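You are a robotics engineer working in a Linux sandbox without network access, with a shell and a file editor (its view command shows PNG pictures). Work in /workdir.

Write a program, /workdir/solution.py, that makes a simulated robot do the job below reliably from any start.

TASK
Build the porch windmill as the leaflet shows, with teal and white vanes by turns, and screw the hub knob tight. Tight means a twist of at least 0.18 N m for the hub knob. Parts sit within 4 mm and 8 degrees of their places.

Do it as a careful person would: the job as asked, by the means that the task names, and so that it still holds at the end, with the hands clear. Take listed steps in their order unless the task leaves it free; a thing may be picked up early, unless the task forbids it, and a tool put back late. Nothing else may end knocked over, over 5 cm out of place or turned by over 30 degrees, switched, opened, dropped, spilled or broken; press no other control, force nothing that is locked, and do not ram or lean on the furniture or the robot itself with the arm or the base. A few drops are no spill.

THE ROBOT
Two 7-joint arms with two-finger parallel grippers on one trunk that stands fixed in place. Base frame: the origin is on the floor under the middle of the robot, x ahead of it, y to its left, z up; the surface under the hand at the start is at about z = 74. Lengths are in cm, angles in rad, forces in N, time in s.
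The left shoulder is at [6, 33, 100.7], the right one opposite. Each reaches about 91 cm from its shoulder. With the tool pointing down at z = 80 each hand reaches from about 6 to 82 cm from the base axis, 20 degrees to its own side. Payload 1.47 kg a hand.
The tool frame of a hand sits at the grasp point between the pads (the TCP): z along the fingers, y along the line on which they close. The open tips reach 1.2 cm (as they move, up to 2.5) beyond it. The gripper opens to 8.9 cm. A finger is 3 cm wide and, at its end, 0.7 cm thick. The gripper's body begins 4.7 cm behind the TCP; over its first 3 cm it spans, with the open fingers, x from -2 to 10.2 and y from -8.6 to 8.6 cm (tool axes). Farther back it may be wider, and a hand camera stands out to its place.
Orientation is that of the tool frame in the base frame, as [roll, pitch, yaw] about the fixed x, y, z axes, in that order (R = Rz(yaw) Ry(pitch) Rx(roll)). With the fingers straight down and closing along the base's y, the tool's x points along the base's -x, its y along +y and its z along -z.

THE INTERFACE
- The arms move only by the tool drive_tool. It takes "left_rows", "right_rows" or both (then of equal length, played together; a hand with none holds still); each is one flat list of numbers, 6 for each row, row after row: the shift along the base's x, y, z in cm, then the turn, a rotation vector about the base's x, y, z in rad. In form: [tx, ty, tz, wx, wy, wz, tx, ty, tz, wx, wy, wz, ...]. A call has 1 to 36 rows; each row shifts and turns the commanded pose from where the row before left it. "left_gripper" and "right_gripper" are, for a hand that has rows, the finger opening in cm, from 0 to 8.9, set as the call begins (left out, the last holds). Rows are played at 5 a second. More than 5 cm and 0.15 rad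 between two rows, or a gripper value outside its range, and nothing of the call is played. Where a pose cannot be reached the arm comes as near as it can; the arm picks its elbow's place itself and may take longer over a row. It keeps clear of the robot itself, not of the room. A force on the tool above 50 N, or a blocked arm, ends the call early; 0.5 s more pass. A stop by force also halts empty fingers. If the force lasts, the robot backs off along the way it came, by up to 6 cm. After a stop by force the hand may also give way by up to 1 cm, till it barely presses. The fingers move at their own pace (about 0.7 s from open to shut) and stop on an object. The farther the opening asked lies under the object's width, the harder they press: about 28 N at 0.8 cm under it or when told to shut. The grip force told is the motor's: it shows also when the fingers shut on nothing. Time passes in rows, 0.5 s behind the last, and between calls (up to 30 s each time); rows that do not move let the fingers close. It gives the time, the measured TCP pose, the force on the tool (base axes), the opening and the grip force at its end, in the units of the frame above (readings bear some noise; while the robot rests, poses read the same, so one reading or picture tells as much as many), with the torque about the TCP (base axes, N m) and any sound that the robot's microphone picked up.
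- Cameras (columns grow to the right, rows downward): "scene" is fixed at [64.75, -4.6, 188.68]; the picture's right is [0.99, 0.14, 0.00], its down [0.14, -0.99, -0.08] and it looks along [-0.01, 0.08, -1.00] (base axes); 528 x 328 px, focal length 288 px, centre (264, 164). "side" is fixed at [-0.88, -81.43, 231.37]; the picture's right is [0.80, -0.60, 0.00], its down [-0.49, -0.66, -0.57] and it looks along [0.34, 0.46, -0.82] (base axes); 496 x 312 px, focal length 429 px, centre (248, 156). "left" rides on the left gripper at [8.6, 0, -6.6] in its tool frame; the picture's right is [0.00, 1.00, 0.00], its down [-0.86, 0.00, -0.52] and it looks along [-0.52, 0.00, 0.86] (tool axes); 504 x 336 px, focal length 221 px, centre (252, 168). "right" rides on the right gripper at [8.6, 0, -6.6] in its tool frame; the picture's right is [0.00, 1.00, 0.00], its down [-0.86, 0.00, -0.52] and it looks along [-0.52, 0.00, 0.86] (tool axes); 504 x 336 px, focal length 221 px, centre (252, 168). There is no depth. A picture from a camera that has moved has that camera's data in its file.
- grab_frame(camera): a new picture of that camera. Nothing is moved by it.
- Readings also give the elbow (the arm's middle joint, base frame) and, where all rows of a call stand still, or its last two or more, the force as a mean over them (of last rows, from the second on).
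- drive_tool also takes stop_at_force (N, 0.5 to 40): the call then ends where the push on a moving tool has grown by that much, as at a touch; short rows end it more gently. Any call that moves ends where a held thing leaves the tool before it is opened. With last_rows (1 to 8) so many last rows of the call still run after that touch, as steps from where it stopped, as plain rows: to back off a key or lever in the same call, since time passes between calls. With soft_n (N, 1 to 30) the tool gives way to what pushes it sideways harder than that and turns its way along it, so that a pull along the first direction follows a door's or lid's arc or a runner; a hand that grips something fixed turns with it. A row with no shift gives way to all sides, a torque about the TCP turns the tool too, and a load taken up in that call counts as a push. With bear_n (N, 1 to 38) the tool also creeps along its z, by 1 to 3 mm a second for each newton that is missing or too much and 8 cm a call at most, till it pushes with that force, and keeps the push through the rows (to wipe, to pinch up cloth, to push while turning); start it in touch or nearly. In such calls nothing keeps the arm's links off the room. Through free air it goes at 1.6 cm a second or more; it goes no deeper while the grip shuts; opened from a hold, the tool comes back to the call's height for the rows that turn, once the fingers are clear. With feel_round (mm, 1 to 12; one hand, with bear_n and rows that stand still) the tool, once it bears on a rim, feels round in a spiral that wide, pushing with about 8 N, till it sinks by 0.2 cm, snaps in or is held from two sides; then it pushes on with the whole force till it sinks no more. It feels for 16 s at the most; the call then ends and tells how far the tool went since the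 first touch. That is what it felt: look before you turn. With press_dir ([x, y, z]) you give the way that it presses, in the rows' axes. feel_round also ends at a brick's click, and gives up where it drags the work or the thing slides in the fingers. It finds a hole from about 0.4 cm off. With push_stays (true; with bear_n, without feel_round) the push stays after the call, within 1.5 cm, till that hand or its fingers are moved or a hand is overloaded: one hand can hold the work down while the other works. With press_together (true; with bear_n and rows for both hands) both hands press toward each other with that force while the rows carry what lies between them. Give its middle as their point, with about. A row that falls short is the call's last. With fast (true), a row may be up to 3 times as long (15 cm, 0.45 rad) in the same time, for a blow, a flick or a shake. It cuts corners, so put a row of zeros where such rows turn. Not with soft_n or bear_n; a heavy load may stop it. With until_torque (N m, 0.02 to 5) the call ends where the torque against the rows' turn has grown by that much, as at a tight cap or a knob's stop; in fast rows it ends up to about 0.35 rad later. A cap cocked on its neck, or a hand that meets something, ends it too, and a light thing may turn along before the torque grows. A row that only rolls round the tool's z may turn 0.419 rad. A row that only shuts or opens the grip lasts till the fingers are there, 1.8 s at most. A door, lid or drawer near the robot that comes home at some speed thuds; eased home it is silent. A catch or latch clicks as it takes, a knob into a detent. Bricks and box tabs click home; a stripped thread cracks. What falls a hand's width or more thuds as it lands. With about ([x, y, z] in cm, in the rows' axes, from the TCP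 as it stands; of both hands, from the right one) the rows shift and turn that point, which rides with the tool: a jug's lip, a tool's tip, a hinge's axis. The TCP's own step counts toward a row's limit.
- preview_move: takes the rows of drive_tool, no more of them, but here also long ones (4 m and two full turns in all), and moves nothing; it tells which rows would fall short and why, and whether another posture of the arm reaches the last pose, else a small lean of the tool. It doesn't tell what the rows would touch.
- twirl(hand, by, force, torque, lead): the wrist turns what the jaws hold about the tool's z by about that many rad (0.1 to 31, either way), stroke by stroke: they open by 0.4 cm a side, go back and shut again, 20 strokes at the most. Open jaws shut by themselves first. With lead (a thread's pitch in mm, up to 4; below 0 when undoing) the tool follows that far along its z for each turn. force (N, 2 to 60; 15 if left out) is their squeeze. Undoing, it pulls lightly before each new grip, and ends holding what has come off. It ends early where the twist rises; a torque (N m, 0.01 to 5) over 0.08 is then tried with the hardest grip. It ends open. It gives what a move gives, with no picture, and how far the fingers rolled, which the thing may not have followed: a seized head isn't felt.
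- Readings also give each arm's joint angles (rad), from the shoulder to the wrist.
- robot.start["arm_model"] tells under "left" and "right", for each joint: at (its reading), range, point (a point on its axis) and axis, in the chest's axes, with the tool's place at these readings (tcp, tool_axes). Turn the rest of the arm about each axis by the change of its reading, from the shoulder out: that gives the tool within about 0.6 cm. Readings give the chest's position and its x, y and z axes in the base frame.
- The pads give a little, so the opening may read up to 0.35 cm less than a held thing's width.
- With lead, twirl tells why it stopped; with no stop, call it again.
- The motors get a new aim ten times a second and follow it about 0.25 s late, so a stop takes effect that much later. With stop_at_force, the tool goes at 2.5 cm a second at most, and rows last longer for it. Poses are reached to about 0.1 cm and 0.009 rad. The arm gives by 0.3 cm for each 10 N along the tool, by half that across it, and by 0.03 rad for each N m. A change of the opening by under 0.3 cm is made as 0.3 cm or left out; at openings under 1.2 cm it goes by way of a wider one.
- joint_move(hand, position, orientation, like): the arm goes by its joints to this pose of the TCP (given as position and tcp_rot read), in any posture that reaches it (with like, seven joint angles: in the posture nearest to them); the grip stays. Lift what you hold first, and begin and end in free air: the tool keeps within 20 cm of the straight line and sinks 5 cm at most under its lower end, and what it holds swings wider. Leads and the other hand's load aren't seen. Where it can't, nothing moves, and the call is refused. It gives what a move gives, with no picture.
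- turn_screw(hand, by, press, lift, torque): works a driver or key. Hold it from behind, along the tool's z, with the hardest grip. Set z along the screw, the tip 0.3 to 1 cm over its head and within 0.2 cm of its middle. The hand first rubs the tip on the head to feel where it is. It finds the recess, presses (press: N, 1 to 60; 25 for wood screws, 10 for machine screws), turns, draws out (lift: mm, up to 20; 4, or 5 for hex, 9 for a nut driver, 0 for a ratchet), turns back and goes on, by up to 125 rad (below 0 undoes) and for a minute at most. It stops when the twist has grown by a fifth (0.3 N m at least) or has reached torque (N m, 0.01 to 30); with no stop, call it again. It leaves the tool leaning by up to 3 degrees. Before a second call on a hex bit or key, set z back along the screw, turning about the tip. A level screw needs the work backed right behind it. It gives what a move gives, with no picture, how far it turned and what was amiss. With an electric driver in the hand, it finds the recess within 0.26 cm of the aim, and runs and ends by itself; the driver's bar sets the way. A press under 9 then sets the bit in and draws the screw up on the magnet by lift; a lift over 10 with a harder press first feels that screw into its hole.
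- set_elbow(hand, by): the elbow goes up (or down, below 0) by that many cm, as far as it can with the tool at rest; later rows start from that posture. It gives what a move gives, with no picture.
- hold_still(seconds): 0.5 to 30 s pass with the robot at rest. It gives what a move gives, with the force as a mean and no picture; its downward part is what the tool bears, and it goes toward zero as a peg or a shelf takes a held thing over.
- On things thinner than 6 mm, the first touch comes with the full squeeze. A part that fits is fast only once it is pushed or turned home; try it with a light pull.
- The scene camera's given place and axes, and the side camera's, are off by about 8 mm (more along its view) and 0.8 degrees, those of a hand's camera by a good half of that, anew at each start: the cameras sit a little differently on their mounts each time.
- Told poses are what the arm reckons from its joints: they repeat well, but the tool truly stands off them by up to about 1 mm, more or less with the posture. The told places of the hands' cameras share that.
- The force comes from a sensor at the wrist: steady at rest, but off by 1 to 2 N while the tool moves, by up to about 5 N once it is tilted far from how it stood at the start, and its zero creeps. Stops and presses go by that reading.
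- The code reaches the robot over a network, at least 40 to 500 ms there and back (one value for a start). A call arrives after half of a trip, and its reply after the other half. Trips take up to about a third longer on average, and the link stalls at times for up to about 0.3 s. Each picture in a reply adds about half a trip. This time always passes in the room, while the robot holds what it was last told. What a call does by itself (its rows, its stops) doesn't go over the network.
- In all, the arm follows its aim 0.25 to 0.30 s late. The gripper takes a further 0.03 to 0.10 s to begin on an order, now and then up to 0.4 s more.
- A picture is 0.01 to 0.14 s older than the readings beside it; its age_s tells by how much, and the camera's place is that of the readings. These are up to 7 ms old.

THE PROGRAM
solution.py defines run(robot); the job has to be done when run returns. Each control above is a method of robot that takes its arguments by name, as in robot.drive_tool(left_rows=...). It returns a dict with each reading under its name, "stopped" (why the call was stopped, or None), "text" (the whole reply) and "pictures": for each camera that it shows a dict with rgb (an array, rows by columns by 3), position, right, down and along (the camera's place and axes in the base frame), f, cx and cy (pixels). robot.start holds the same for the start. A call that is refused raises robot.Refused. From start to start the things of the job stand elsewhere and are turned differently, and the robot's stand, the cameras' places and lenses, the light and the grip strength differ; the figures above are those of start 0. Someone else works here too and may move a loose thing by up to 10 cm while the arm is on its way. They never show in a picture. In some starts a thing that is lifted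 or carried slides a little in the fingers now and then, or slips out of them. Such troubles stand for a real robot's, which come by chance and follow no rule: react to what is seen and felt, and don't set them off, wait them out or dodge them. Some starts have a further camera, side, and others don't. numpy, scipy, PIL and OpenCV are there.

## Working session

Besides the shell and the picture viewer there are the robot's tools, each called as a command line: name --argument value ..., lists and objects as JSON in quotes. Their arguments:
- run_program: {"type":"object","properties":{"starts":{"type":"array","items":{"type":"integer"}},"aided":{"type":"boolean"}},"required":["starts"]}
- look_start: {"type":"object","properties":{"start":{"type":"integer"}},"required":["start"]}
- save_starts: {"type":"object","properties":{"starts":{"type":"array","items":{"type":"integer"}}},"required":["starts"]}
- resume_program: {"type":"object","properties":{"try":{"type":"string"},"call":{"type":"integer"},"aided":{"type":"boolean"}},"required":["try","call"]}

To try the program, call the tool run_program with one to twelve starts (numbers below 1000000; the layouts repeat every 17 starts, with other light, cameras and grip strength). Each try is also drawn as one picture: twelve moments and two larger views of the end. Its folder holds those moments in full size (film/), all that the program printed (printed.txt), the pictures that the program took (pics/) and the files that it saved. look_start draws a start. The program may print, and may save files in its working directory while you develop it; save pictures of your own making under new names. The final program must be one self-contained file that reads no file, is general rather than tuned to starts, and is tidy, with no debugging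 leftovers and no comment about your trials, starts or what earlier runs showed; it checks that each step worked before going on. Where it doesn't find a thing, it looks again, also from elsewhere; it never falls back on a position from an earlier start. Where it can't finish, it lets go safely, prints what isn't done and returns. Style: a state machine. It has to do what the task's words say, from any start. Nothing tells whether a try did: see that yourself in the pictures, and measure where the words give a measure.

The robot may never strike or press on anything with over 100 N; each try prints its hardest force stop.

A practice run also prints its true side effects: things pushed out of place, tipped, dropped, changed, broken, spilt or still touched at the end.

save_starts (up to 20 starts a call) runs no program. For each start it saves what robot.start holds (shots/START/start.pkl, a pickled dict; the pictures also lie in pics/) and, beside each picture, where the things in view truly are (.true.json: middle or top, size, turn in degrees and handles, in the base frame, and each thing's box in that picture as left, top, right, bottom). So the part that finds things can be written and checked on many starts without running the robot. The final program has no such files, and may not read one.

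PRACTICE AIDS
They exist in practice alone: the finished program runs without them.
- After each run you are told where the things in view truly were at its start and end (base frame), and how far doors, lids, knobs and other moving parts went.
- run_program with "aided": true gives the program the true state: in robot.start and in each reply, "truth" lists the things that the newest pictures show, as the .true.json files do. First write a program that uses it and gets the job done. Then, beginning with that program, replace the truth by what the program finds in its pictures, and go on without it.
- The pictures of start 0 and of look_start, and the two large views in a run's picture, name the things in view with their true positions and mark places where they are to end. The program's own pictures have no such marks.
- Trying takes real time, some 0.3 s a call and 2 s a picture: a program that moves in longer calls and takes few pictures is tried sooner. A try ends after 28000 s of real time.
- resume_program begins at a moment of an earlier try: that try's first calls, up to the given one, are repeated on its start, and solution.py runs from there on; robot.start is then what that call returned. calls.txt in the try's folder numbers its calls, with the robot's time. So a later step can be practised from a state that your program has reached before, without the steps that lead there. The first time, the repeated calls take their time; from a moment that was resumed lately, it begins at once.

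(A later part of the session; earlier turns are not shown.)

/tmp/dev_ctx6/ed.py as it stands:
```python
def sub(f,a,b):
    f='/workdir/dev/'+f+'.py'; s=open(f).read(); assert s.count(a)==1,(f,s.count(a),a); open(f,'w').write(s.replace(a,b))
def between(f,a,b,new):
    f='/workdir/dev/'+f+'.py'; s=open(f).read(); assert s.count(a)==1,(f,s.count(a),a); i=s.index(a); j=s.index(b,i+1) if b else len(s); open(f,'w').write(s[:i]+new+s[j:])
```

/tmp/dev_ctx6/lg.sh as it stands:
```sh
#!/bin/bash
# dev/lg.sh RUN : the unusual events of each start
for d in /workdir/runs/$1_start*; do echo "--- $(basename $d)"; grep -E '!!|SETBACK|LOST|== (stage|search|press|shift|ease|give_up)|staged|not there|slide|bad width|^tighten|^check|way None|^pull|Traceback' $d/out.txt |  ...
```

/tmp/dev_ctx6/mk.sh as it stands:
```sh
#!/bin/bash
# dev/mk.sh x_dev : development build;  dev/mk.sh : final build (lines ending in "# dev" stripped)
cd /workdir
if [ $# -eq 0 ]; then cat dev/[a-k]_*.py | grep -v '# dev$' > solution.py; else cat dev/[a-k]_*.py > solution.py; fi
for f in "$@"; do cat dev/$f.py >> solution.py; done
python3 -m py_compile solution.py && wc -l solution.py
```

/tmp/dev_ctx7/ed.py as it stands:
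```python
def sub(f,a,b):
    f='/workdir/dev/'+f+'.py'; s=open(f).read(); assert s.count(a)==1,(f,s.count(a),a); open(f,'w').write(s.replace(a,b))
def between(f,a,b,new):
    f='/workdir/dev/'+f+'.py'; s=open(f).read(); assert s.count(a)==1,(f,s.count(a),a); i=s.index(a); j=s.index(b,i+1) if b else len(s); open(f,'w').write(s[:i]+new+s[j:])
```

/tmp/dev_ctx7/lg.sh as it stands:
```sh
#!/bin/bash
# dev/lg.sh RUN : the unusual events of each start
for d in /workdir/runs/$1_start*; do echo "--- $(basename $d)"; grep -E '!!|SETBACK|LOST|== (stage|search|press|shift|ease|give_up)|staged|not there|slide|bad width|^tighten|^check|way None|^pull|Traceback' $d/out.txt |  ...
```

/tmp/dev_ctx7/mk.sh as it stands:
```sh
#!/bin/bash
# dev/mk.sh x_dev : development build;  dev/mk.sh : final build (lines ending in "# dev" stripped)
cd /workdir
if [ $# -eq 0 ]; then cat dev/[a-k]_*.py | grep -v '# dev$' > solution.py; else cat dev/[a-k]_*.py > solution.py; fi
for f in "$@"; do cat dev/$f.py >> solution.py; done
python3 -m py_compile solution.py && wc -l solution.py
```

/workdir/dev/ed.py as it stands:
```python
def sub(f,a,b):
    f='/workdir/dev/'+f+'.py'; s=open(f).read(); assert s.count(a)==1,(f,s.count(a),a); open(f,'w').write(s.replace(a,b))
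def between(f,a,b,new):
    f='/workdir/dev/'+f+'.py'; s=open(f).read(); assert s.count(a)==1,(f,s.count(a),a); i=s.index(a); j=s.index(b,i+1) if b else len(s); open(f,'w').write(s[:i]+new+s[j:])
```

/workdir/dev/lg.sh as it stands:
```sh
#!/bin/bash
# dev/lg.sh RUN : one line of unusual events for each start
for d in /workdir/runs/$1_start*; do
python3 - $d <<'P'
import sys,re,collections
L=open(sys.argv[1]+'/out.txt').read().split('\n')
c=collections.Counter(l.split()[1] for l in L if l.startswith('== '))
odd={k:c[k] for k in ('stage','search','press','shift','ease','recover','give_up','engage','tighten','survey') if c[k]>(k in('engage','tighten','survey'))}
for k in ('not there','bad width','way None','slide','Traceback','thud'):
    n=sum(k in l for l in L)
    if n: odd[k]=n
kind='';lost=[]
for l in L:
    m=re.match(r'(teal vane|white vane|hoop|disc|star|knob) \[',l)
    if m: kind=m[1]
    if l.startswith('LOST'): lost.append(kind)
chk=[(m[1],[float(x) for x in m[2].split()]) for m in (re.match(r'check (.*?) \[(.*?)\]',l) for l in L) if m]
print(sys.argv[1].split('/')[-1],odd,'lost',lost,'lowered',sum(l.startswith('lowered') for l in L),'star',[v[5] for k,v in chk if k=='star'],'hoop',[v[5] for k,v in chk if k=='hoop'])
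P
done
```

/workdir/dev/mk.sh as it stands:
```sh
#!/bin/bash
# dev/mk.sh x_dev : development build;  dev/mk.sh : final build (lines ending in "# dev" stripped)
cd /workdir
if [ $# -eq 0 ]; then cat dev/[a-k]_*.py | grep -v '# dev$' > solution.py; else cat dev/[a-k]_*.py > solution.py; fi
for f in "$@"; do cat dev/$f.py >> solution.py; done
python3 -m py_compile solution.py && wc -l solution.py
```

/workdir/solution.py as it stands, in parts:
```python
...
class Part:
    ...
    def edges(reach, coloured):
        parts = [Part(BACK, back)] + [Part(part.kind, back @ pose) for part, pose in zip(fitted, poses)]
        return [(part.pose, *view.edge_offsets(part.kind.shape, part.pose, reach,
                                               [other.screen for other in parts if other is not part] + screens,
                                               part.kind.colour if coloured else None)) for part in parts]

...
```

run_program --starts '[131,132,133,134,135,140,143,147,149,151,152,160]'

```text
start 131: the program ran to its end; ended at 772 s after 528 calls; force stops 0; side effects: none; picture: runs/031_start131/film.png
truly, at the start (base frame, cm): windmill back middle [62.8, 2.1, 78.7], turned -90.0 degrees; windmill vane middle [55.0, 22.2, 76.3], turned 0.0 degrees; windmill vane middle [71.0, 22.1, 76.3], turned 0.0 degrees; windmill vane middle [55.1, 31.9, 76.3], turned 0.0 degrees; windmill vane middle [71.1, 31.8, 76.3], turned 0.0 degrees; windmill vane middle [55.1, 41.6, 76.3], turned 0.0 degrees; windmill vane middle [72.9, 40.6, 76.3], turned 8.0 degrees; windmill vane middle [51.3, -21.6, 76.3], turned 5.0 degrees; windmill vane middle [43.4, -38.7, 76.0], turned -157.0 degrees; spoked hoop middle [68.8, -22.9, 76.1], turned -90.0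 degrees; hub disc middle [76.6, -39.9, 75.4], turned 61.0 degrees; barn star middle [67.7, -41.8, 75.3], turned 83.0 degrees; hub knob middle [58.3, -39.8, 76.0], turned 138.0 degrees; project board middle [62.8, 2.1, 74.4], turned -90.0 degrees; yellow t-shirt middle [56.7, -57.9, 77.4], its own corners (two of the hem, then the upper outer ends) [[66.4, -54.7, 74.3], [57.1, -54.4, 74.1], [49.8, -50.7, 74.4], [60.1, -67.4, 74.1]], the middle of its top edge [47.2, -62.0, 75.1], 23% lying open
truly, at the end (base frame, cm): windmill back middle [62.6, 2.1, 78.7], turned -91.0 degrees; windmill vane middle [62.3, -6.0, 77.1], turned -94.0 degrees; windmill vane middle [56.6, -3.4, 77.1], turned -139.0 degrees; windmill vane middle [68.3, 7.9, 77.1], turned 46.0 degrees; windmill vane middle [62.5, 10.2, 77.1], turned 92.0 degrees; windmill vane middle [70.8, 1.9, 77.1], turned -2.0 degrees; windmill vane middle [54.6, 2.4, 77.1], turned 177.0 degrees; windmill vane middle [68.1, -3.9, 77.1], turned -48.0 degrees; windmill vane middle [56.9, 7.7, 77.1], turned 136.0 degrees; spoked hoop middle [62.6, 2.1, 78.7], turned -91.0 degrees; hub disc middle [62.6, 2.1, 80.4], turned 106.0 degrees; barn star middle [62.5, 2.0, 81.3], turned 128.0 degrees; hub knob middle [62.6, 2.1, 82.9], turned -80.0 degrees; yellow t-shirt middle [56.7, -57.9, 77.4], its own corners (two of the hem, then the upper outer ends) [[66.4, -54.7, 74.3], [57.1, -54.4, 74.1], [49.8, -50.7, 74.4], [60.1, -67.4, 74.1]], the middle of its top edge [47.2, -62.0, 75.1], 23% lying open
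setback: the right hand did not get to its goal: joint_move was refused: it found no way there; nothing moved
the windmill is built; the knob took 0.27 N m

start 132: the program ran to its end; ended at 898 s after 582 calls; force stops 0; side effects: none; picture: runs/031_start132/film.png
truly, at the start (base frame, cm): windmill back middle [68.4, -7.7, 78.7], turned -90.0 degrees; windmill vane middle [60.4, 12.3, 76.3], turned 0.0 degrees; windmill vane middle [76.4, 12.3, 76.3], turned 0.0 degrees; windmill vane middle [60.5, 22.0, 76.3], turned 0.0 degrees; windmill vane middle [76.5, 22.0, 76.3], turned 0.0 degrees; windmill vane middle [53.4, 38.0, 75.5], turned -2.0 degrees; windmill vane middle [76.5, 31.7, 76.3], turned 0.0 degrees; windmill vane middle [56.3, -29.2, 76.3], turned -90.0 degrees; windmill vane middle [52.8, -42.5, 76.3], turned -34.0 degrees; spoked hoop middle [74.5, -32.7, 76.1], turned -90.0 degrees; hub disc middle [84.0, -52.7, 75.2], turned 71.0 degrees; barn star middle [72.0, -47.5, 75.3], turned -90.0 degrees; hub knob middle [63.4, -48.2, 76.0], turned -2.0 degrees; project board middle [68.4, -7.7, 74.4], turned -90.0 degrees
truly, at the end (base frame, cm): windmill back middle [68.3, -7.7, 78.7], turned -90.0 degrees; windmill vane middle [68.6, 0.4, 77.1], turned 87.0 degrees; windmill vane middle [74.1, -2.0, 77.1], turned 45.0 degrees; windmill vane middle [62.7, -1.8, 77.1], turned 133.0 degrees; windmill vane middle [76.5, -7.7, 77.1], turned 0.0 degrees; windmill vane middle [60.2, -7.7, 77.1], turned 180.0 degrees; windmill vane middle [68.4, -15.8, 77.1], turned -89.0 degrees; windmill vane middle [62.7, -13.5, 77.1], turned -134.0 degrees; windmill vane middle [74.1, -13.5, 77.1], turned -45.0 degrees; spoked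 hoop middle [68.4, -7.7, 78.7], turned -90.0 degrees; hub disc middle [68.4, -7.8, 80.4], turned 118.0 degrees; barn star middle [68.5, -7.5, 81.3], turned -17.0 degrees; hub knob middle [68.3, -7.7, 82.9], turned 142.0 degrees; yellow t-shirt middle [61.7, -67.9, 77.4], its own corners (two of the hem, then the upper outer ends) [[71.4, -64.7, 74.3], [62.2, -64.4, 74.1], [54.8, -60.7, 74.4], [65.1, -77.4, 74.1]], the middle of its top edge [52.2, -72.0, 75.1], 23% lying open
the windmill is built; the knob took 0.30 N m

start 133: the program ran to its end; ended at 902 s after 518 calls; force stops 0; side effects: none; picture: runs/031_start133/film.png
truly, at the start (base frame, cm): windmill back middle [66.6, 6.8, 78.7], turned -90.0 degrees; windmill vane middle [58.7, 26.8, 76.3], turned 0.0 degrees; windmill vane middle [74.7, 26.7, 76.3], turned 0.0 degrees; windmill vane middle [58.7, 36.5, 76.3], turned 0.0 degrees; windmill vane middle [77.7, 35.6, 76.3], turned -10.0 degrees; windmill vane middle [58.7, 46.2, 76.3], turned 0.0 degrees; windmill vane middle [78.5, 48.7, 76.3], turned -9.0 degrees; windmill vane middle [54.5, -14.7, 76.3], turned -90.0 degrees; windmill vane middle [49.6, -28.1, 76.3], turned -20.0 degrees; spoked hoop middle [72.7, -18.3, 76.1], turned -90.0 degrees; hub disc middle [79.8, -34.0, 75.4], turned 104.0 degrees; barn star middle [70.2, -33.0, 75.3], turned -90.0 degrees; hub knob middle [64.5, -36.1, 76.0], turned 23.0 degrees; project board middle [66.6, 6.8, 74.4], turned -90.0 degrees
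truly, at the end (base frame, cm): windmill back middle [66.5, 6.8, 78.7], turned -90.0 degrees; windmill vane middle [74.6, 6.7, 77.1], turned 0.0 degrees; windmill vane middle [72.2, 12.5, 77.1], turned 45.0 degrees; windmill vane middle [72.2, 1.0, 77.1], turned -45.0 degrees; windmill vane middle [66.6, 14.9, 77.1], turned 89.0 degrees; windmill vane middle [66.5, -1.3, 77.1], turned -90.0 degrees; windmill vane middle [58.4, 6.7, 77.1], turned -180.0 degrees; windmill vane middle [60.8, 12.5, 77.1], turned 135.0 degrees; windmill vane middle [60.8, 1.1, 77.1], turned -135.0 degrees; spoked hoop middle [66.6, 6.8, 78.7], turned -90.0 degrees; hub disc middle [66.4, 6.8, 80.4], turned 149.0 degrees; barn star middle [66.8, 6.8, 81.3], turned -89.0 degrees; hub knob middle [66.5, 6.8, 82.9], turned -17.0 degrees; yellow t-shirt middle [61.7, -52.9, 77.4], its own corners (two of the hem, then the upper outer ends) [[71.4, -49.7, 74.3], [62.1, -49.4, 74.1], [54.8, -45.7, 74.4], [65.1, -62.5, 74.1]], the middle of its top edge [52.2, -57.0, 75.1], 23% lying open
the windmill is built; the knob took 0.28 N m

start 134: the program ran to its end; ended at 866 s after 495 calls; force stops 0; side effects: none; picture: runs/031_start134/film.png
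truly, at the start (base frame, cm): windmill back middle [63.0, 7.0, 78.7], turned -90.0 degrees; windmill vane middle [55.0, 27.0, 76.3], turned 0.0 degrees; windmill vane middle [71.0, 27.0, 76.3], turned 0.0 degrees; windmill vane middle [55.0, 36.7, 76.3], turned 0.0 degrees; windmill vane middle [71.0, 36.7, 76.3], turned 0.0 degrees; windmill vane middle [55.0, 46.4, 76.3], turned 0.0 degrees; windmill vane middle [74.9, 52.1, 76.1], turned 76.0 degrees; windmill vane middle [50.5, -18.8, 76.3], turned -25.0 degrees; windmill vane middle [45.6, -33.4, 76.3], turned -15.0 degrees; spoked hoop middle [69.2, -18.0, 76.1], turned -90.0 degrees; hub disc middle [81.4, -35.9, 75.2], turned 60.0 degrees; barn star middle [66.8, -32.8, 75.3], turned -90.0 degrees; hub knob middle [59.0, -31.5, 76.0], turned -90.0 degrees; project board middle [63.0, 7.0, 74.4], turned -90.0 degrees
truly, at the end (base frame, cm): windmill back middle [63.1, 7.0, 78.7], turned -90.0 degrees; windmill vane middle [71.1, 6.7, 77.1], turned -2.0 degrees; windmill vane middle [57.4, 1.3, 77.1], turned -135.0 degrees; windmill vane middle [68.8, 12.7, 77.1], turned 45.0 degrees; windmill vane middle [63.1, 15.1, 77.1], turned 90.0 degrees; windmill vane middle [63.1, -1.1, 77.1], turned -90.0 degrees; windmill vane middle [55.0, 7.0, 77.1], turned 180.0 degrees; windmill vane middle [57.3, 12.7, 77.1], turned 136.0 degrees; windmill vane middle [68.8, 1.3, 77.1], turned -45.0 degrees; spoked hoop middle [63.1, 7.0, 78.7], turned -90.0 degrees; hub disc middle [63.1, 7.0, 80.4], turned 105.0 degrees; barn star middle [63.4, 7.0, 81.3], turned -88.0 degrees; hub knob middle [63.1, 7.0, 82.9], turned 44.0 degrees; yellow t-shirt middle [56.7, -52.9, 77.4], its own corners (two of the hem, then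 the upper outer ends) [[66.4, -49.7, 74.3], [57.1, -49.4, 74.1], [49.8, -45.7, 74.4], [60.1, -62.4, 74.1]], the middle of its top edge [47.2, -57.0, 75.1], 23% lying open
the windmill is built; the knob took 0.29 N m

start 135: the program ran to its end; ended at 755 s after 481 calls; force stops 0; side effects: none; picture: runs/031_start135/film.png
truly, at the start (base frame, cm): windmill back middle [62.7, 2.8, 78.7], turned -90.0 degrees; windmill vane middle [54.6, 22.7, 76.3], turned 0.0 degrees; windmill vane middle [70.6, 22.8, 76.3], turned 0.0 degrees; windmill vane middle [54.5, 32.4, 76.3], turned 0.0 degrees; windmill vane middle [70.5, 32.5, 76.3], turned 0.0 degrees; windmill vane middle [54.5, 42.1, 76.3], turned 0.0 degrees; windmill vane middle [70.5, 42.2, 76.3], turned 0.0 degrees; windmill vane middle [49.3, -22.2, 76.3], turned 2.0 degrees; windmill vane middle [42.9, -34.5, 75.7], turned 121.0 degrees; spoked hoop middle [69.0, -22.2, 76.1], turned -90.0 degrees; hub disc middle [75.5, -41.1, 75.4], turned 42.0 degrees; barn star middle [65.6, -41.4, 75.3], turned -25.0 degrees; hub knob middle [58.8, -35.8, 76.0], turned -90.0 degrees; project board middle [62.7, 2.8, 74.4], turned -90.0 degrees
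truly, at the end (base frame, cm): windmill back middle [62.7, 2.7, 78.7], turned -90.0 degrees; windmill vane middle [62.5, -5.3, 77.1], turned -92.0 degrees; windmill vane middle [56.9, -3.0, 77.1], turned -135.0 degrees; windmill vane middle [68.3, 8.5, 77.1], turned 46.0 degrees; windmill vane middle [62.7, 10.8, 77.1], turned 90.0 degrees; windmill vane middle [70.8, 2.9, 77.1], turned 2.0 degrees; windmill vane middle [54.5, 2.7, 77.1], turned -180.0 degrees; windmill vane middle [68.4, -3.0, 77.1], turned -45.0 degrees; windmill vane middle [56.9, 8.4, 77.1], turned 135.0 degrees; spoked hoop middle [62.6, 2.7, 78.7], turned -91.0 degrees; hub disc middle [62.6, 2.7, 80.4], turned 86.0 degrees; barn star middle [62.4, 2.9, 81.3], turned 54.0 degrees; hub knob middle [62.7, 2.7, 82.9], turned 40.0 degrees; yellow t-shirt middle [56.7, -57.9, 77.4], its own corners (two of the hem, then the upper outer ends) [[66.4, -54.7, 74.3], [57.1, -54.4, 74.1], [49.8, -50.7, 74.4], [60.1, -67.4, 74.1]], the middle of its top edge [47.2, -62.0, 75.1], 23% lying open
the windmill is built; the knob took 0.28 N m

start 140: the program ran to its end; ended at 1017 s after 674 calls; force stops 0; side effects: none; picture: runs/031_start140/film.png
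truly, at the start (base frame, cm): windmill back middle [68.0, -8.0, 78.7], turned -90.0 degrees; windmill vane middle [60.0, 12.0, 76.3], turned 0.0 degrees; windmill vane middle [76.0, 12.0, 76.3], turned 0.0 degrees; windmill vane middle [60.0, 21.7, 76.3], turned 0.0 degrees; windmill vane middle [82.6, 21.8, 76.3], turned -164.0 degrees; windmill vane middle [60.0, 31.4, 76.3], turned 0.0 degrees; windmill vane middle [76.0, 31.4, 76.3], turned 0.0 degrees; windmill vane middle [56.0, -29.5, 76.3], turned -90.0 degrees; windmill vane middle [56.0, -44.5, 76.3], turned -90.0 degrees; spoked hoop middle [74.2, -33.0, 76.1], turned -90.0 degrees; hub disc middle [81.2, -50.5, 75.4], turned 56.0 degrees; barn star middle [71.1, -52.3, 75.3], turned -89.0 degrees; hub knob middle [64.0, -51.6, 76.0], turned -64.0 degrees; yellow t-shirt middle [61.7, -67.9, 77.4], its own corners (two of the hem, then the upper outer ends) [[71.4, -64.7, 74.3], [62.2, -64.4, 74.1], [54.8, -60.7, 74.4], [65.1, -77.4, 74.1]], the middle of its top edge [52.2, -72.0, 75.1], 23% lying open
truly, at the end (base frame, cm): windmill back middle [68.0, -6.9, 78.7], turned -90.0 degrees; windmill vane middle [68.1, 1.2, 77.1], turned 90.0 degrees; windmill vane middle [73.8, -1.2, 77.1], turned 45.0 degrees; windmill vane middle [62.3, -1.2, 77.1], turned 135.0 degrees; windmill vane middle [76.2, -6.8, 77.1], turned 1.0 degrees; windmill vane middle [60.0, -7.0, 77.1], turned -179.0 degrees; windmill vane middle [68.2, -15.0, 77.1], turned -89.0 degrees; windmill vane middle [73.9, -12.5, 77.1], turned -44.0 degrees; windmill vane middle [62.4, -12.6, 77.1], turned -134.0 degrees; spoked hoop middle [68.0, -6.8, 78.7], turned -45.0 degrees; hub disc middle [68.1, -6.8, 80.4], turned 101.0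 degrees; barn star middle [67.9, -7.0, 81.3], turned 128.0 degrees; hub knob middle [68.0, -6.9, 82.9], turned 72.0 degrees; yellow t-shirt middle [61.7, -67.9, 77.4], its own corners (two of the hem, then the upper outer ends) [[71.4, -64.7, 74.3], [62.2, -64.4, 74.1], [54.8, -60.7, 74.4], [65.1, -77.4, 74.1]], the middle of its top edge [52.2, -72.0, 75.1], 23% lying open
setback: the right hand did not get to its goal: stopped in row 10 (right hand): the held thing left the tool; the commanded pose is now the measured one
the windmill is built; the knob took 0.28 N m

start 143: the program ran to its end; ended at 808 s after 550 calls; force stops 0; side effects: none; picture: runs/031_start143/film.png
truly, at the start (base frame, cm): windmill back middle [62.7, -7.0, 78.7], turned -89.0 degrees; windmill vane middle [54.3, 12.8, 76.3], turned 1.0 degrees; windmill vane middle [70.3, 13.2, 76.3], turned 1.0 degrees; windmill vane middle [54.0, 22.5, 76.3], turned 1.0 degrees; windmill vane middle [70.0, 22.9, 76.3], turned 1.0 degrees; windmill vane middle [53.8, 32.2, 76.3], turned 1.0 degrees; windmill vane middle [72.3, 36.0, 76.3], turned 133.0 degrees; windmill vane middle [51.0, -32.1, 76.3], turned -16.0 degrees; windmill vane middle [45.4, -46.4, 76.1], turned 140.0 degrees; spoked hoop middle [69.5, -31.9, 76.1], turned -89.0 degrees; hub disc middle [78.3, -47.7, 75.4], turned -138.0 degrees; barn star middle [66.8, -51.0, 75.4], turned -56.0 degrees; hub knob middle [60.2, -58.2, 75.3], turned -90.0 degrees; project board middle [62.7, -7.0, 74.4], turned -89.0 degrees
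truly, at the end (base frame, cm): windmill back middle [62.6, -7.0, 78.7], turned -89.0 degrees; windmill vane middle [54.5, -7.2, 77.1], turned -179.0 degrees; windmill vane middle [56.7, -1.4, 77.1], turned 137.0 degrees; windmill vane middle [57.0, -12.9, 77.1], turned -134.0 degrees; windmill vane middle [62.6, -15.1, 77.1], turned -91.0 degrees; windmill vane middle [62.3, 1.1, 77.1], turned 93.0 degrees; windmill vane middle [70.8, -6.6, 77.1], turned 4.0 degrees; windmill vane middle [68.1, -1.1, 77.1], turned 48.0 degrees; windmill vane middle [68.6, -12.6, 77.1], turned -43.0 degrees; spoked hoop middle [62.6, -7.0, 78.7], turned -44.0 degrees; hub disc middle [62.6, -7.0, 80.4], turned -92.0 degrees; barn star middle [62.7, -6.7, 81.3], turned -15.0 degrees; hub knob middle [62.6, -7.0, 82.9], turned 114.0 degrees; yellow t-shirt middle [56.7, -67.9, 77.4], its own corners (two of the hem, then the upper outer ends) [[66.4, -64.6, 74.3], [57.2, -64.4, 74.1], [49.8, -60.7, 74.4], [60.1, -77.4, 74.1]], the middle of its top edge [47.2, -72.0, 75.1], 23% lying open
setback: the left hand did not get to its goal: stopped in row 16 (left hand): the held thing left the tool; the commanded pose is now the measured one
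the windmill is built; the knob took 0.29 N m

start 147: the program ran to its end; ended at 788 s after 494 calls; force stops 0; side effects: none; picture: runs/031_start147/film.png
truly, at the start (base frame, cm): windmill back middle [62.1, 2.8, 78.7], turned -88.0 degrees; windmill vane middle [53.4, 22.5, 76.3], turned 2.0 degrees; windmill vane middle [70.7, 22.2, 76.3], turned 167.0 degrees; windmill vane middle [53.1, 32.2, 76.3], turned 2.0 degrees; windmill vane middle [69.0, 32.8, 76.3], turned 2.0 degrees; windmill vane middle [52.7, 41.9, 76.3], turned 2.0 degrees; windmill vane middle [77.3, 46.5, 76.3], turned -51.0 degrees; windmill vane middle [43.8, -23.9, 76.0], turned -172.0 degrees; windmill vane middle [51.4, -34.1, 76.3], turned -88.0 degrees; spoked hoop middle [69.2, -22.0, 76.1], turned -88.0 degrees; hub disc middle [77.8, -39.7, 75.4], turned -4.0 degrees; barn star middle [65.8, -41.3, 75.3], turned -64.0 degrees; hub knob middle [59.5, -35.8, 76.0], turned -88.0 degrees; project board middle [62.1, 2.8, 74.4], turned -88.0 degrees
truly, at the end (base frame, cm): windmill back middle [62.1, 2.8, 78.7], turned -88.0 degrees; windmill vane middle [62.3, -5.3, 77.1], turned -90.0 degrees; windmill vane middle [67.4, 8.9, 77.1], turned 50.0 degrees; windmill vane middle [67.9, -2.9, 77.1], turned -45.0 degrees; windmill vane middle [61.7, 10.9, 77.1], turned 94.0 degrees; windmill vane middle [70.2, 3.1, 77.1], turned 2.0 degrees; windmill vane middle [54.0, 2.5, 77.1], turned -178.0 degrees; windmill vane middle [56.2, 8.3, 77.1], turned 138.0 degrees; windmill vane middle [56.5, -3.1, 77.1], turned -135.0 degrees; spoked hoop middle [62.1, 2.8, 78.7], turned -88.0 degrees; hub disc middle [62.1, 2.8, 80.4], turned 19.0 degrees; barn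 star middle [62.2, 3.0, 81.3], turned -15.0 degrees; hub knob middle [62.1, 2.8, 82.9], turned 42.0 degrees; yellow t-shirt middle [56.7, -57.9, 77.4], its own corners (two of the hem, then the upper outer ends) [[66.4, -54.7, 74.3], [57.1, -54.4, 74.1], [49.8, -50.7, 74.4], [60.1, -67.4, 74.1]], the middle of its top edge [47.2, -62.0, 75.1], 23% lying open
the windmill is built; the knob took 0.28 N m

start 149: the program ran to its end; ended at 851 s after 576 calls; force stops 0; side effects: none; picture: runs/031_start149/film.png
truly, at the start (base frame, cm): windmill back middle [68.4, -7.7, 78.7], turned -90.0 degrees; windmill vane middle [60.4, 12.3, 76.3], turned 0.0 degrees; windmill vane middle [76.4, 12.3, 76.3], turned 0.0 degrees; windmill vane middle [60.5, 22.0, 76.3], turned 0.0 degrees; windmill vane middle [76.5, 22.0, 76.3], turned 0.0 degrees; windmill vane middle [53.4, 38.0, 75.5], turned -2.0 degrees; windmill vane middle [76.5, 31.7, 76.3], turned 0.0 degrees; windmill vane middle [56.3, -29.2, 76.3], turned -90.0 degrees; windmill vane middle [52.8, -42.5, 76.3], turned -34.0 degrees; spoked hoop middle [74.5, -32.7, 76.1], turned -90.0 degrees; hub disc middle [84.0, -52.7, 75.2], turned 71.0 degrees; barn star middle [72.0, -47.5, 75.3], turned -90.0 degrees; hub knob middle [63.4, -48.2, 76.0], turned -2.0 degrees; project board middle [68.4, -7.7, 74.4], turned -90.0 degrees
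truly, at the end (base frame, cm): windmill back middle [68.4, -7.7, 78.7], turned -90.0 degrees; windmill vane middle [68.4, 0.4, 77.1], turned 90.0 degrees; windmill vane middle [74.2, -2.0, 77.1], turned 44.0 degrees; windmill vane middle [62.7, -1.9, 77.1], turned 135.0 degrees; windmill vane middle [76.4, -7.7, 77.1], turned 0.0 degrees; windmill vane middle [60.3, -7.6, 77.1], turned 179.0 degrees; windmill vane middle [68.3, -15.7, 77.1], turned -91.0 degrees; windmill vane middle [62.6, -13.4, 77.1], turned -135.0 degrees; windmill vane middle [74.1, -13.4, 77.1], turned -45.0 degrees; spoked hoop middle [68.3, -7.7, 78.7], turned -90.0 degrees; hub disc middle [68.4, -7.7, 80.4], turned 118.0 degrees; barn star middle [68.7, -7.7, 81.3], turned -89.0 degrees; hub knob middle [68.4, -7.7, 82.9], turned 128.0 degrees; yellow t-shirt middle [61.7, -67.9, 77.4], its own corners (two of the hem, then the upper outer ends) [[71.4, -64.7, 74.3], [62.2, -64.4, 74.1], [54.8, -60.7, 74.4], [65.1, -77.4, 74.1]], the middle of its top edge [52.2, -72.0, 75.1], 23% lying open
the windmill is built; the knob took 0.31 N m

start 151: the program ran to its end; ended at 827 s after 532 calls; force stops 0; side effects: none; picture: runs/031_start151/film.png
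truly, at the start (base frame, cm): windmill back middle [63.0, 7.0, 78.7], turned -90.0 degrees; windmill vane middle [55.0, 27.0, 76.3], turned 0.0 degrees; windmill vane middle [71.0, 27.0, 76.3], turned 0.0 degrees; windmill vane middle [55.0, 36.7, 76.3], turned 0.0 degrees; windmill vane middle [71.0, 36.7, 76.3], turned 0.0 degrees; windmill vane middle [55.0, 46.4, 76.3], turned 0.0 degrees; windmill vane middle [74.9, 52.1, 76.1], turned 76.0 degrees; windmill vane middle [50.5, -18.8, 76.3], turned -25.0 degrees; windmill vane middle [45.6, -33.4, 76.3], turned -15.0 degrees; spoked hoop middle [69.2, -18.0, 76.1], turned -90.0 degrees; hub disc middle [81.4, -35.9, 75.2], turned 60.0 degrees; barn star middle [66.8, -32.8, 75.3], turned -90.0 degrees; hub knob middle [59.0, -31.5, 76.0], turned -90.0 degrees; project board middle [63.0, 7.0, 74.4], turned -90.0 degrees
truly, at the end (base frame, cm): windmill back middle [63.1, 6.9, 78.7], turned -88.0 degrees; windmill vane middle [71.2, 7.5, 77.1], turned 4.0 degrees; windmill vane middle [57.6, 1.0, 77.1], turned -133.0 degrees; windmill vane middle [68.6, 12.9, 77.1], turned 47.0 degrees; windmill vane middle [62.8, 15.1, 77.1], turned 92.0 degrees; windmill vane middle [63.5, -1.1, 77.1], turned -87.0 degrees; windmill vane middle [55.0, 6.5, 77.1], turned -176.0 degrees; windmill vane middle [57.1, 12.4, 77.1], turned 137.0 degrees; windmill vane middle [69.1, 1.5, 77.1], turned -42.0 degrees; spoked hoop middle [63.0, 7.0, 78.7], turned -88.0 degrees; hub disc middle [63.0, 6.9, 80.4], turned 108.0 degrees; barn star middle [63.3, 7.0, 81.3], turned -86.0 degrees; hub knob middle [63.1, 6.9, 82.9], turned 46.0 degrees; yellow t-shirt middle [56.7, -52.9, 77.4], its own corners (two of the hem, then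 the upper outer ends) [[66.4, -49.7, 74.3], [57.1, -49.4, 74.1], [49.8, -45.7, 74.4], [60.1, -62.4, 74.1]], the middle of its top edge [47.2, -57.0, 75.1], 23% lying open
the windmill is built; the knob took 0.27 N m

start 152: the program ran to its end; ended at 881 s after 516 calls; force stops 0; side effects: none; picture: runs/031_start152/film.png
truly, at the start (base frame, cm): windmill back middle [62.7, 2.8, 78.7], turned -90.0 degrees; windmill vane middle [54.6, 22.7, 76.3], turned 0.0 degrees; windmill vane middle [70.6, 22.8, 76.3], turned 0.0 degrees; windmill vane middle [54.5, 32.4, 76.3], turned 0.0 degrees; windmill vane middle [70.5, 32.5, 76.3], turned 0.0 degrees; windmill vane middle [54.5, 42.1, 76.3], turned 0.0 degrees; windmill vane middle [70.5, 42.2, 76.3], turned 0.0 degrees; windmill vane middle [49.3, -22.2, 76.3], turned 2.0 degrees; windmill vane middle [42.9, -34.5, 75.7], turned 121.0 degrees; spoked hoop middle [69.0, -22.2, 76.1], turned -90.0 degrees; hub disc middle [75.5, -41.1, 75.4], turned 42.0 degrees; barn star middle [65.6, -41.4, 75.3], turned -25.0 degrees; hub knob middle [58.8, -35.8, 76.0], turned -90.0 degrees; project board middle [62.7, 2.8, 74.4], turned -90.0 degrees
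truly, at the end (base frame, cm): windmill back middle [62.6, 2.7, 78.7], turned -90.0 degrees; windmill vane middle [62.7, -5.3, 77.1], turned -90.0 degrees; windmill vane middle [57.0, -3.0, 77.1], turned -135.0 degrees; windmill vane middle [68.3, 8.4, 77.1], turned 45.0 degrees; windmill vane middle [62.6, 10.8, 77.1], turned 90.0 degrees; windmill vane middle [70.7, 2.8, 77.1], turned 0.0 degrees; windmill vane middle [54.6, 2.6, 77.1], turned -179.0 degrees; windmill vane middle [68.4, -2.9, 77.1], turned -44.0 degrees; windmill vane middle [56.9, 8.4, 77.1], turned 135.0 degrees; spoked hoop middle [62.6, 2.7, 78.7], turned -90.0 degrees; hub disc middle [62.6, 2.7, 80.4], turned 87.0 degrees; barn star middle [62.3, 2.8, 81.3], turned 54.0 degrees; hub knob middle [62.6, 2.7, 82.9], turned 50.0 degrees; yellow t-shirt middle [56.7, -57.9, 77.4], its own corners (two of the hem, then the upper outer ends) [[66.4, -54.7, 74.3], [57.1, -54.4, 74.1], [49.8, -50.7, 74.4], [60.1, -67.4, 74.1]], the middle of its top edge [47.2, -62.0, 75.1], 23% lying open
the windmill is built; the knob took 0.28 N m

start 160: the program ran to its end; ended at 896 s after 593 calls; force stops 0; side effects: none; picture: runs/031_start160/film.png
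truly, at the start (base frame, cm): windmill back middle [62.7, -7.0, 78.7], turned -89.0 degrees; windmill vane middle [54.3, 12.8, 76.3], turned 1.0 degrees; windmill vane middle [70.3, 13.2, 76.3], turned 1.0 degrees; windmill vane middle [54.0, 22.5, 76.3], turned 1.0 degrees; windmill vane middle [70.0, 22.9, 76.3], turned 1.0 degrees; windmill vane middle [53.8, 32.2, 76.3], turned 1.0 degrees; windmill vane middle [72.3, 36.0, 76.3], turned 133.0 degrees; windmill vane middle [51.0, -32.1, 76.3], turned -16.0 degrees; windmill vane middle [45.4, -46.4, 76.1], turned 140.0 degrees; spoked hoop middle [69.5, -31.9, 76.1], turned -89.0 degrees; hub disc middle [78.3, -47.7, 75.4], turned -138.0 degrees; barn star middle [66.8, -51.0, 75.4], turned -56.0 degrees; hub knob middle [60.2, -58.2, 75.3], turned -90.0 degrees; project board middle [62.7, -7.0, 74.4], turned -89.0 degrees; yellow t-shirt middle [56.7, -67.9, 77.4], its own corners (two of the hem, then the upper outer ends) [[66.4, -64.7, 74.3], [57.2, -64.4, 74.1], [49.8, -60.7, 74.4], [60.1, -77.4, 74.1]], the middle of its top edge [47.2, -72.0, 75.1], 23% lying open
truly, at the end (base frame, cm): windmill back middle [62.7, -7.1, 78.7], turned -89.0 degrees; windmill vane middle [62.3, 1.0, 77.1], turned 94.0 degrees; windmill vane middle [56.7, -1.6, 77.1], turned 138.0 degrees; windmill vane middle [57.0, -12.9, 77.1], turned -135.0 degrees; windmill vane middle [62.8, -15.2, 77.1], turned -89.0 degrees; windmill vane middle [54.6, -7.3, 77.1], turned -179.0 degrees; windmill vane middle [70.8, -7.2, 77.1], turned -2.0 degrees; windmill vane middle [68.3, -1.2, 77.1], turned 46.0 degrees; windmill vane middle [68.4, -12.8, 77.1], turned -46.0 degrees; spoked hoop middle [62.6, -7.0, 78.7], turned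 -44.0 degrees; hub disc middle [62.6, -7.1, 80.4], turned -93.0 degrees; barn star middle [63.0, -7.0, 81.3], turned -88.0 degrees; hub knob middle [62.7, -7.1, 82.9], turned 113.0 degrees; yellow t-shirt middle [56.7, -67.9, 77.4], its own corners (two of the hem, then the upper outer ends) [[66.4, -64.4, 74.3], [57.2, -64.4, 74.1], [49.8, -60.7, 74.4], [60.1, -77.4, 74.1]], the middle of its top edge [47.2, -72.0, 75.1], 23% lying open
setback: the left hand did not get to its goal: stopped in row 1 (left hand): the held thing left the tool; the commanded pose is now the measured one
the windmill is built; the knob took 0.29 N m
```

```bash
cd /workdir
dev/lg.sh 031; grep -h '^tighten' runs/031_start*/out.txt | cut -c1-200; grep -h cpu runs/031_start*/out.txt | tr '\n' ' '
```

```text
031_start131 {'recover': 2} lost ['white vane'] lowered 14 star [0.89] hoop [0.31]
031_start132 {'stage': 3} lost [] lowered 13 star [-0.99] hoop [0.35]
031_start133 {'stage': 1} lost [] lowered 12 star [-0.52] hoop [0.03]
031_start134 {'slide': 1} lost [] lowered 13 star [-0.01] hoop [0.36]
031_start135 {} lost [] lowered 12 star [-2.27] hoop [-0.57]
031_start140 {'stage': 4, 'shift': 1, 'recover': 1, 'thud': 1} lost ['white vane'] lowered 15 star [-0.89] hoop [0.11]
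031_start143 {'stage': 2, 'ease': 2, 'recover': 1, 'way None': 1} lost ['teal vane'] lowered 12 star [-0.48] hoop [-0.07]
031_start147 {} lost [] lowered 12 star [-1.42] hoop [-0.19]
031_start149 {'stage': 3} lost [] lowered 12 star [-1.05] hoop [-0.06]
031_start151 {} lost [] lowered 17 star [-0.65] hoop [0.26]
031_start152 {'recover': 1} lost ['white vane'] lowered 14 star [-2.1] hoop [0.12]
031_start160 {'stage': 2, 'recover': 2, 'way None': 1} lost ['teal vane', 'teal vane'] lowered 12 star [-0.99] hoop [0.47]
tighten zero 0.010 [0.   0.19 0.23 0.27 0.27] 5.1 peak 0.270   
tighten zero 0.010 [0.   0.05 0.14 0.2  0.25 0.26 0.35] 3.2 peak 0.305   
tighten zero 0.000 [0.   0.2  0.21 0.26 0.29] 7.6 peak 0.275   
tighten zero -0.010 [0.   0.13 0.1  0.18 0.23 0.27 0.3 ] 6.7 peak 0.285   
tighten zero 0.020 [0.   0.18 0.18 0.23 0.28 0.22 0.34] 5.4 peak 0.280   
tighten zero -0.020 [0.   0.18 0.16 0.14 0.12 0.09 0.06 0.23 0.23 0.25 0.3 ] 4.6 peak 0.275   
tighten zero 0.000 [0.   0.15 0.16 0.25 0.26 0.32] 8.5 peak 0.290   
tighten zero 0.020 [0.   0.07 0.14 0.17 0.15 0.15 0.14 0.12 0.06 0.19 0.19 0.24 0.28 0.29] 5.7 peak 0.285   
tighten zero 0.010 [0.   0.13 0.12 0.11 0.04 0.09 0.16 0.17 0.19 0.22 0.3  0.32] 4.4 peak 0.310   
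tighten zero -0.020 [ 0.    0.15  0.16  0.18  0.21  0.18  0.15  0.15  0.1  -0.05  0.17  0.24  0.23  0.31] 3.5 peak 0.270   
tighten zero 0.000 [0.   0.16 0.2  0.13 0.17 0.12 0.13 0.19 0.24 0.29 0.26] 5.2 peak 0.275   
tighten zero 0.010 [0.   0.18 0.24 0.2  0.16 0.19 0.16 0.13 0.12 0.05 0.19 0.28 0.25 0.32] 3.7 peak 0.285   
cpu 77.42 cpu 74.28 cpu 74.39 cpu 65.52 cpu 66.08 cpu 102.88 cpu 90.29 cpu 70.18 cpu 78.2 cpu 66.38 cpu 76.42 cpu 92.63 
```

```bash
cd /workdir && grep -v '^   #' runs/031_start140/out.txt | grep -E '^==|vane \[|^lowered|LOST|staged|shifted|^back|hoop \[|disc \[|star \[|knob \[' | grep -vE '== (select|inspect|approach|grasp|weigh_up|hover|lower|verify)' | cut -c1-150 | head -120
```

```text
== survey 0.0
teal vane [62.39 31.4  76.51] moved [-0.03 -0.01  0.04] match 0.89 tilt 0.31
back [-0.13  0.04 -0.07  0.    0.   -0.01] 0.96
lowered above 1.09 end 1.07 [ 0.  -0.2  0.1]  off [-0.08  0.05  1.08 -0.24 -0.21 -0.24] 0 teal vane left
back [-0.   -0.03  0.02  0.    0.    0.07] 0.91
teal vane [62.4  12.03 76.51] moved [-0.03  0.01  0.06] match 0.92 tilt 0.38
back [ 0.15 -0.    0.07  0.    0.   -0.02] 0.91
lowered above 1.60 end 1.10 [ 0.4 -0.2 -0.6] stopped in row 8 (right hand): the force on the tool changed by as muc off [ 0.05 -0.01  1.61  0.04  0.05
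back [0.01 0.   0.01 0.   0.   0.01] 0.9
lowered above 1.10 end 1.10 [ 0.1  0.  -0.4]  off [-0.    0.02  1.1   0.04  0.04 -0.09] 1 teal vane right
back [-0.01 -0.01  0.02  0.    0.   -0.02] 0.9
teal vane [78.4  31.43 76.51] moved [0.02 0.   0.04] match 0.87 tilt 0.32
== stage 180.7
staged [41.56 14.91 75.58] 0.24 None 0.5
== review 193.4
back [0.01 0.   0.02 0.   0.   0.01] 0.96
teal vane [80.27 21.14 76.49] moved [-0.01 -0.03 -0.02] match 0.91 tilt 0.18
== stage 228.1
staged [ 41.55 -16.49  75.67] 1.79 None 0.5
== review 241.4
back [0.01 0.03 0.01 0.   0.   0.01] 0.95
teal vane [41.57 14.95 75.61] moved [0.01 0.04 0.03] match 0.95 tilt 0.16
back [0.05 0.01 0.01 0.   0.   0.09] 0.93
lowered above 1.11 end 1.16 [ 0.   0.1 -0.3]  off [-0.02  0.04  1.11 -0.2   0.1  -0.03] 0 teal vane right
back [-0.01 -0.01  0.01  0.    0.    0.03] 0.95
teal vane [ 41.65 -16.32  75.59] moved [ 0.11  0.17 -0.07] match 0.94 tilt 0.14
back [-0.05  0.   -0.03  0.    0.   -0.04] 0.94
lowered above 1.22 end 1.24 [ 0.1  0.  -0.2]  off [ 0.01 -0.03  1.23  0.19  0.27 -0.31] 0 teal vane right
back [ 0.   -0.01 -0.    0.    0.    0.01] 0.94
white vane [62.41 21.73 76.53] moved [0.03 0.06 0.  ] match 0.96 tilt 0.54
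back [-0.1   0.06 -0.14  0.    0.   -0.01] 0.93
lowered above 1.02 end 1.03 [-0.2 -0.1  0.4]  off [ 0.06  0.02  1.    0.05 -0.15 -0.32] 0 white vane left
back [-0.   -0.01 -0.01  0.    0.    0.01] 0.88
white vane [ 56.03 -46.99  76.52] moved [-0.02 -0.03  0.01] match 0.96 tilt 0.19
== recover 418.8
LOST [ 66.62 -21.1   90.29]
== review 423.5
back [ 0.11 -0.06  0.14  0.    0.   -0.05] 0.94
== shift 430.9
back [-0.01  0.01 -0.02  0.    0.    0.02] 0.94
shifted [0. 1. 0.] [68.11 -6.93 74.96]
== review 446.9
back [-0.01 -0.01  0.01  0.    0.    0.01] 0.94
white vane [ 56.06 -31.89  76.52] moved [ 0.02  0.02 -0.  ] match 0.97 tilt 0.27
back [ 0.04 -0.01  0.    0.    0.    0.08] 0.97
lowered above 1.57 end 1.15 [ 0.1  0.3 -1. ] stopped in row 8 (right hand): the force on the tool changed by as muc off [ 0.    0.04  1.58 -0.01  0.23
back [ 0.03  0.03 -0.02  0.    0.    0.03] 0.96
lowered above 1.61 end 1.15 [ 0.2  0.2 -0.6] stopped in row 8 (right hand): the force on the tool changed by as muc off [-0.01  0.04  1.62  0.    0.2 
back [-0.01  0.01  0.    0.    0.    0.09] 0.97
lowered above 1.12 end 1.15 [ 0.   0.3 -0.5]  off [ 0.03 -0.06  1.14  0.01  0.22 -0.1 ] 2 white vane right
back [ 0.03 -0.01 -0.01  0.    0.   -0.13] 0.94
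white vane [ 64.23 -30.05  77.31] moved [ 0.01 -0.04 -0.08] match 0.91 tilt 32.16
back [-0.01  0.   -0.03  0.    0.    0.02] 0.95
lowered above 1.05 end 1.07 [ 0.3  0.1 -0.3]  off [ 0.02  0.01  1.03 -0.1  -0.14  0.13] 0 white vane right
back [ 0.02 -0.02  0.05  0.    0.   -0.37] 0.91
white vane [78.42 12.03 76.53] moved [ 0.01 -0.07  0.01] match 0.96 tilt 0.55
white vane [73.98  9.16 76.52] moved [-4.44 -2.86 -0.  ] match 0.9 tilt 0.82
== stage 596.3
staged [41.45 14.97 75.64] 0.19 None -0.1
== review 609.3
back [-0.07  0.04  0.    0.    0.    0.26] 0.93
white vane [41.47 14.95 75.61] moved [ 0.02 -0.02 -0.03] match 0.95 tilt 0.19
back [ 0.01  0.01 -0.01  0.    0.    0.02] 0.89
lowered above 1.11 end 1.16 [ 0.3  0.1 -0.3]  off [0.01 0.06 1.11 0.13 0.   0.13] 0 white vane right
back [ 0.    0.01  0.03  0.    0.   -0.14] 0.87
== review 671.4
back [ 0.    0.   -0.01  0.    0.    0.48] 0.94
hoop [ 74.28 -33.02  76.15] moved [ 0.03 -0.01  0.04] match 0.69 tilt 0.13
back [ 0.   -0.01 -0.05  0.    0.   -0.25] 0.79
lowered above 0.11 end 0.05 [ 0.3  0.5 -0.9]  off [ 0.    0.04  0.12  0.21 -0.07  0.11] 0 hoop right
back [-0.   -0.02  0.01  0.    0.    0.33] 0.88
disc [ 81.25 -50.56  75.88] moved [-0.07  0.03  0.14] match 1.0 tilt 0.14
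back [-0.04 -0.01  0.03  0.    0.   -0.27] 0.8
lowered above 0.03 end 0.05 [ 0.2  0.4 -0.2]  off [ 0.07  0.05  0.02  0.1   0.14 -0.06] 0 disc right
back [ 0.01  0.01 -0.01  0.    0.   -0.05] 0.8
star [ 70.87 -52.51  75.76] moved [-0.08  0.04  0.01] match 0.92 tilt 0.14
back [-0.01 -0.01 -0.01  0.    0.    0.03] 0.81
== stage 787.3
staged [44.43 -7.48 74.92] 0.17 None -0.3
== review 799.7
back [0.03 0.03 0.06 0.   0.   0.15] 0.81
star [44.34 -7.41 74.82] moved [-0.09  0.07 -0.1 ] match 0.95 tilt 0.02
back [-0.02 -0.01 -0.06  0.    0.    0.02] 0.79
lowered above 0.13 end 0.05 [0.2 0.7 0. ]  off [-0.03 -0.03  0.14 -0.26  0.01 -0.3 ] 0 star right
back [-0.01 -0.    0.02  0.    0.   -0.21] 0.82
knob [ 64.07 -51.7   76.25] moved [ 0.04 -0.03  0.03] match 0.91 tilt 0.24
back [ 0.   -0.02 -0.07  0.    0.    0.31] 0.81
lowered above -0.06 end -0.35 [-1.3 -0.4  3.1]  off [ 0.01  0.   -0.08 -0.02 -0.02 -0.07] 0 knob right
== engage 878.6
== run_down 889.1
== tighten 990.5
== check 1006.0
back [ 0.01  0.06  0.11  0.    0.   -0.11] 0.82
check teal vane [ 0.03  0.02 -0.01  0.16  0.34 -0.03] 0.9
check teal vane [ 0.01  0.02  0.    0.17  0.22 -0.93] 0.92
check teal vane [ 0.02  0.    0.02 -0.39  0.2   0.43] 0.85
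check teal vane [-0.01 -0.    0.03  0.05 -0.35  0.3 ] 0.86
check white vane [-0.04 -0.    0.01 -0.02 -0.4  -0.35] 0.83
check white vane [-0.03  0.02  0.02 -0.26 -0.29  0.41] 0.84
check white vane [-0.03  0.   -0.    0.19 -0.27  0.09] 0.86
check white vane [-0.02 -0.04  0.02 -0.17 -0.08 -0.48] 0.91
check hoop [0.02 0.05 0.05 0.01 0.08 0.11] 0.61
check disc [0.03 0.02 0.03 0.08 0.05 0.  ] 0.98
check star [ 0.03 -0.04 -0.06 -0.14  0.04 -0.89] 0.97
check knob [-0.02  0.    0.02  0.2   0.72  0.86] 0.86
== withdraw 1011.4
== report 1016.9
```

```bash
cd /workdir && python3 - <<'E'
import sys; sys.path.insert(0,'/workdir/dev')
from ed import sub, between
sub('a_base','''import collections
''','''"""Build the porch windmill: teal and white vanes by turns, hoop, disc and star, and the hub knob screwed tight.

Everything is found in the pictures of the hands' cameras, by fitting the parts' shapes to edges.
The job is run by the state machine Builder, at the end of this file:

    survey -> select -> inspect -> approach -> grasp -> weigh_up -> hover -> lower -> verify -> select ...
    and for the knob: ... lower -> engage -> run_down -> tighten -> check -> withdraw -> report

search, review, shift, stage, ease, press, recover and give_up deal with parts that are moved, awkward or lost.
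Lengths are in cm and angles in rad; a pose is a 4 x 4 matrix, in the base frame unless told otherwise.
"""

import collections
''')
E
dev/mk.sh; grep -nE '#' solution.py | cut -c1-160; grep -nE 'note\(|draw\(|keep\(|tw\(|open\(|pickle|truth|traceback' solution.py; awk 'length>120' solution.py | wc -l; cp solution.py /tmp/final_v1.py
```

```text
2005 solution.py
89:# ---------------------------------------------------------------- shapes
92:# For each material, a mix of red, green and blue that is greater on the part than beside it:
93:# at its outline, and where a lit face meets a side wall.
126:        self.edges = np.zeros((0, 4, 3))  # point, its face's normal, the way out of that face, next face's normal
277:# ---------------------------------------------------------------- pictures
303:        # The camera's told place is smoother than the tool's reading, but stands a little off it.
535:# ---------------------------------------------------------------- arms and hands
780:# ---------------------------------------------------------------- finding things
1105:        # A part that is not accounted for may have fallen on the windmill, where its outline is less clear.
1180:        lead = 0.035 if kind is STAR else 0.0  # The knob may drag the star clockwise as it comes tight.
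1220:# ---------------------------------------------------------------- planning
1499:# ---------------------------------------------------------------- the job
1531:    # Helpers of the states.
1602:    # Finding.
1695:    # Taking.
1775:    # Fitting.
1870:    # Screwing the knob on.
1947:    # Ending, and going on after trouble.
1988:    def withdraw(self):
0
```

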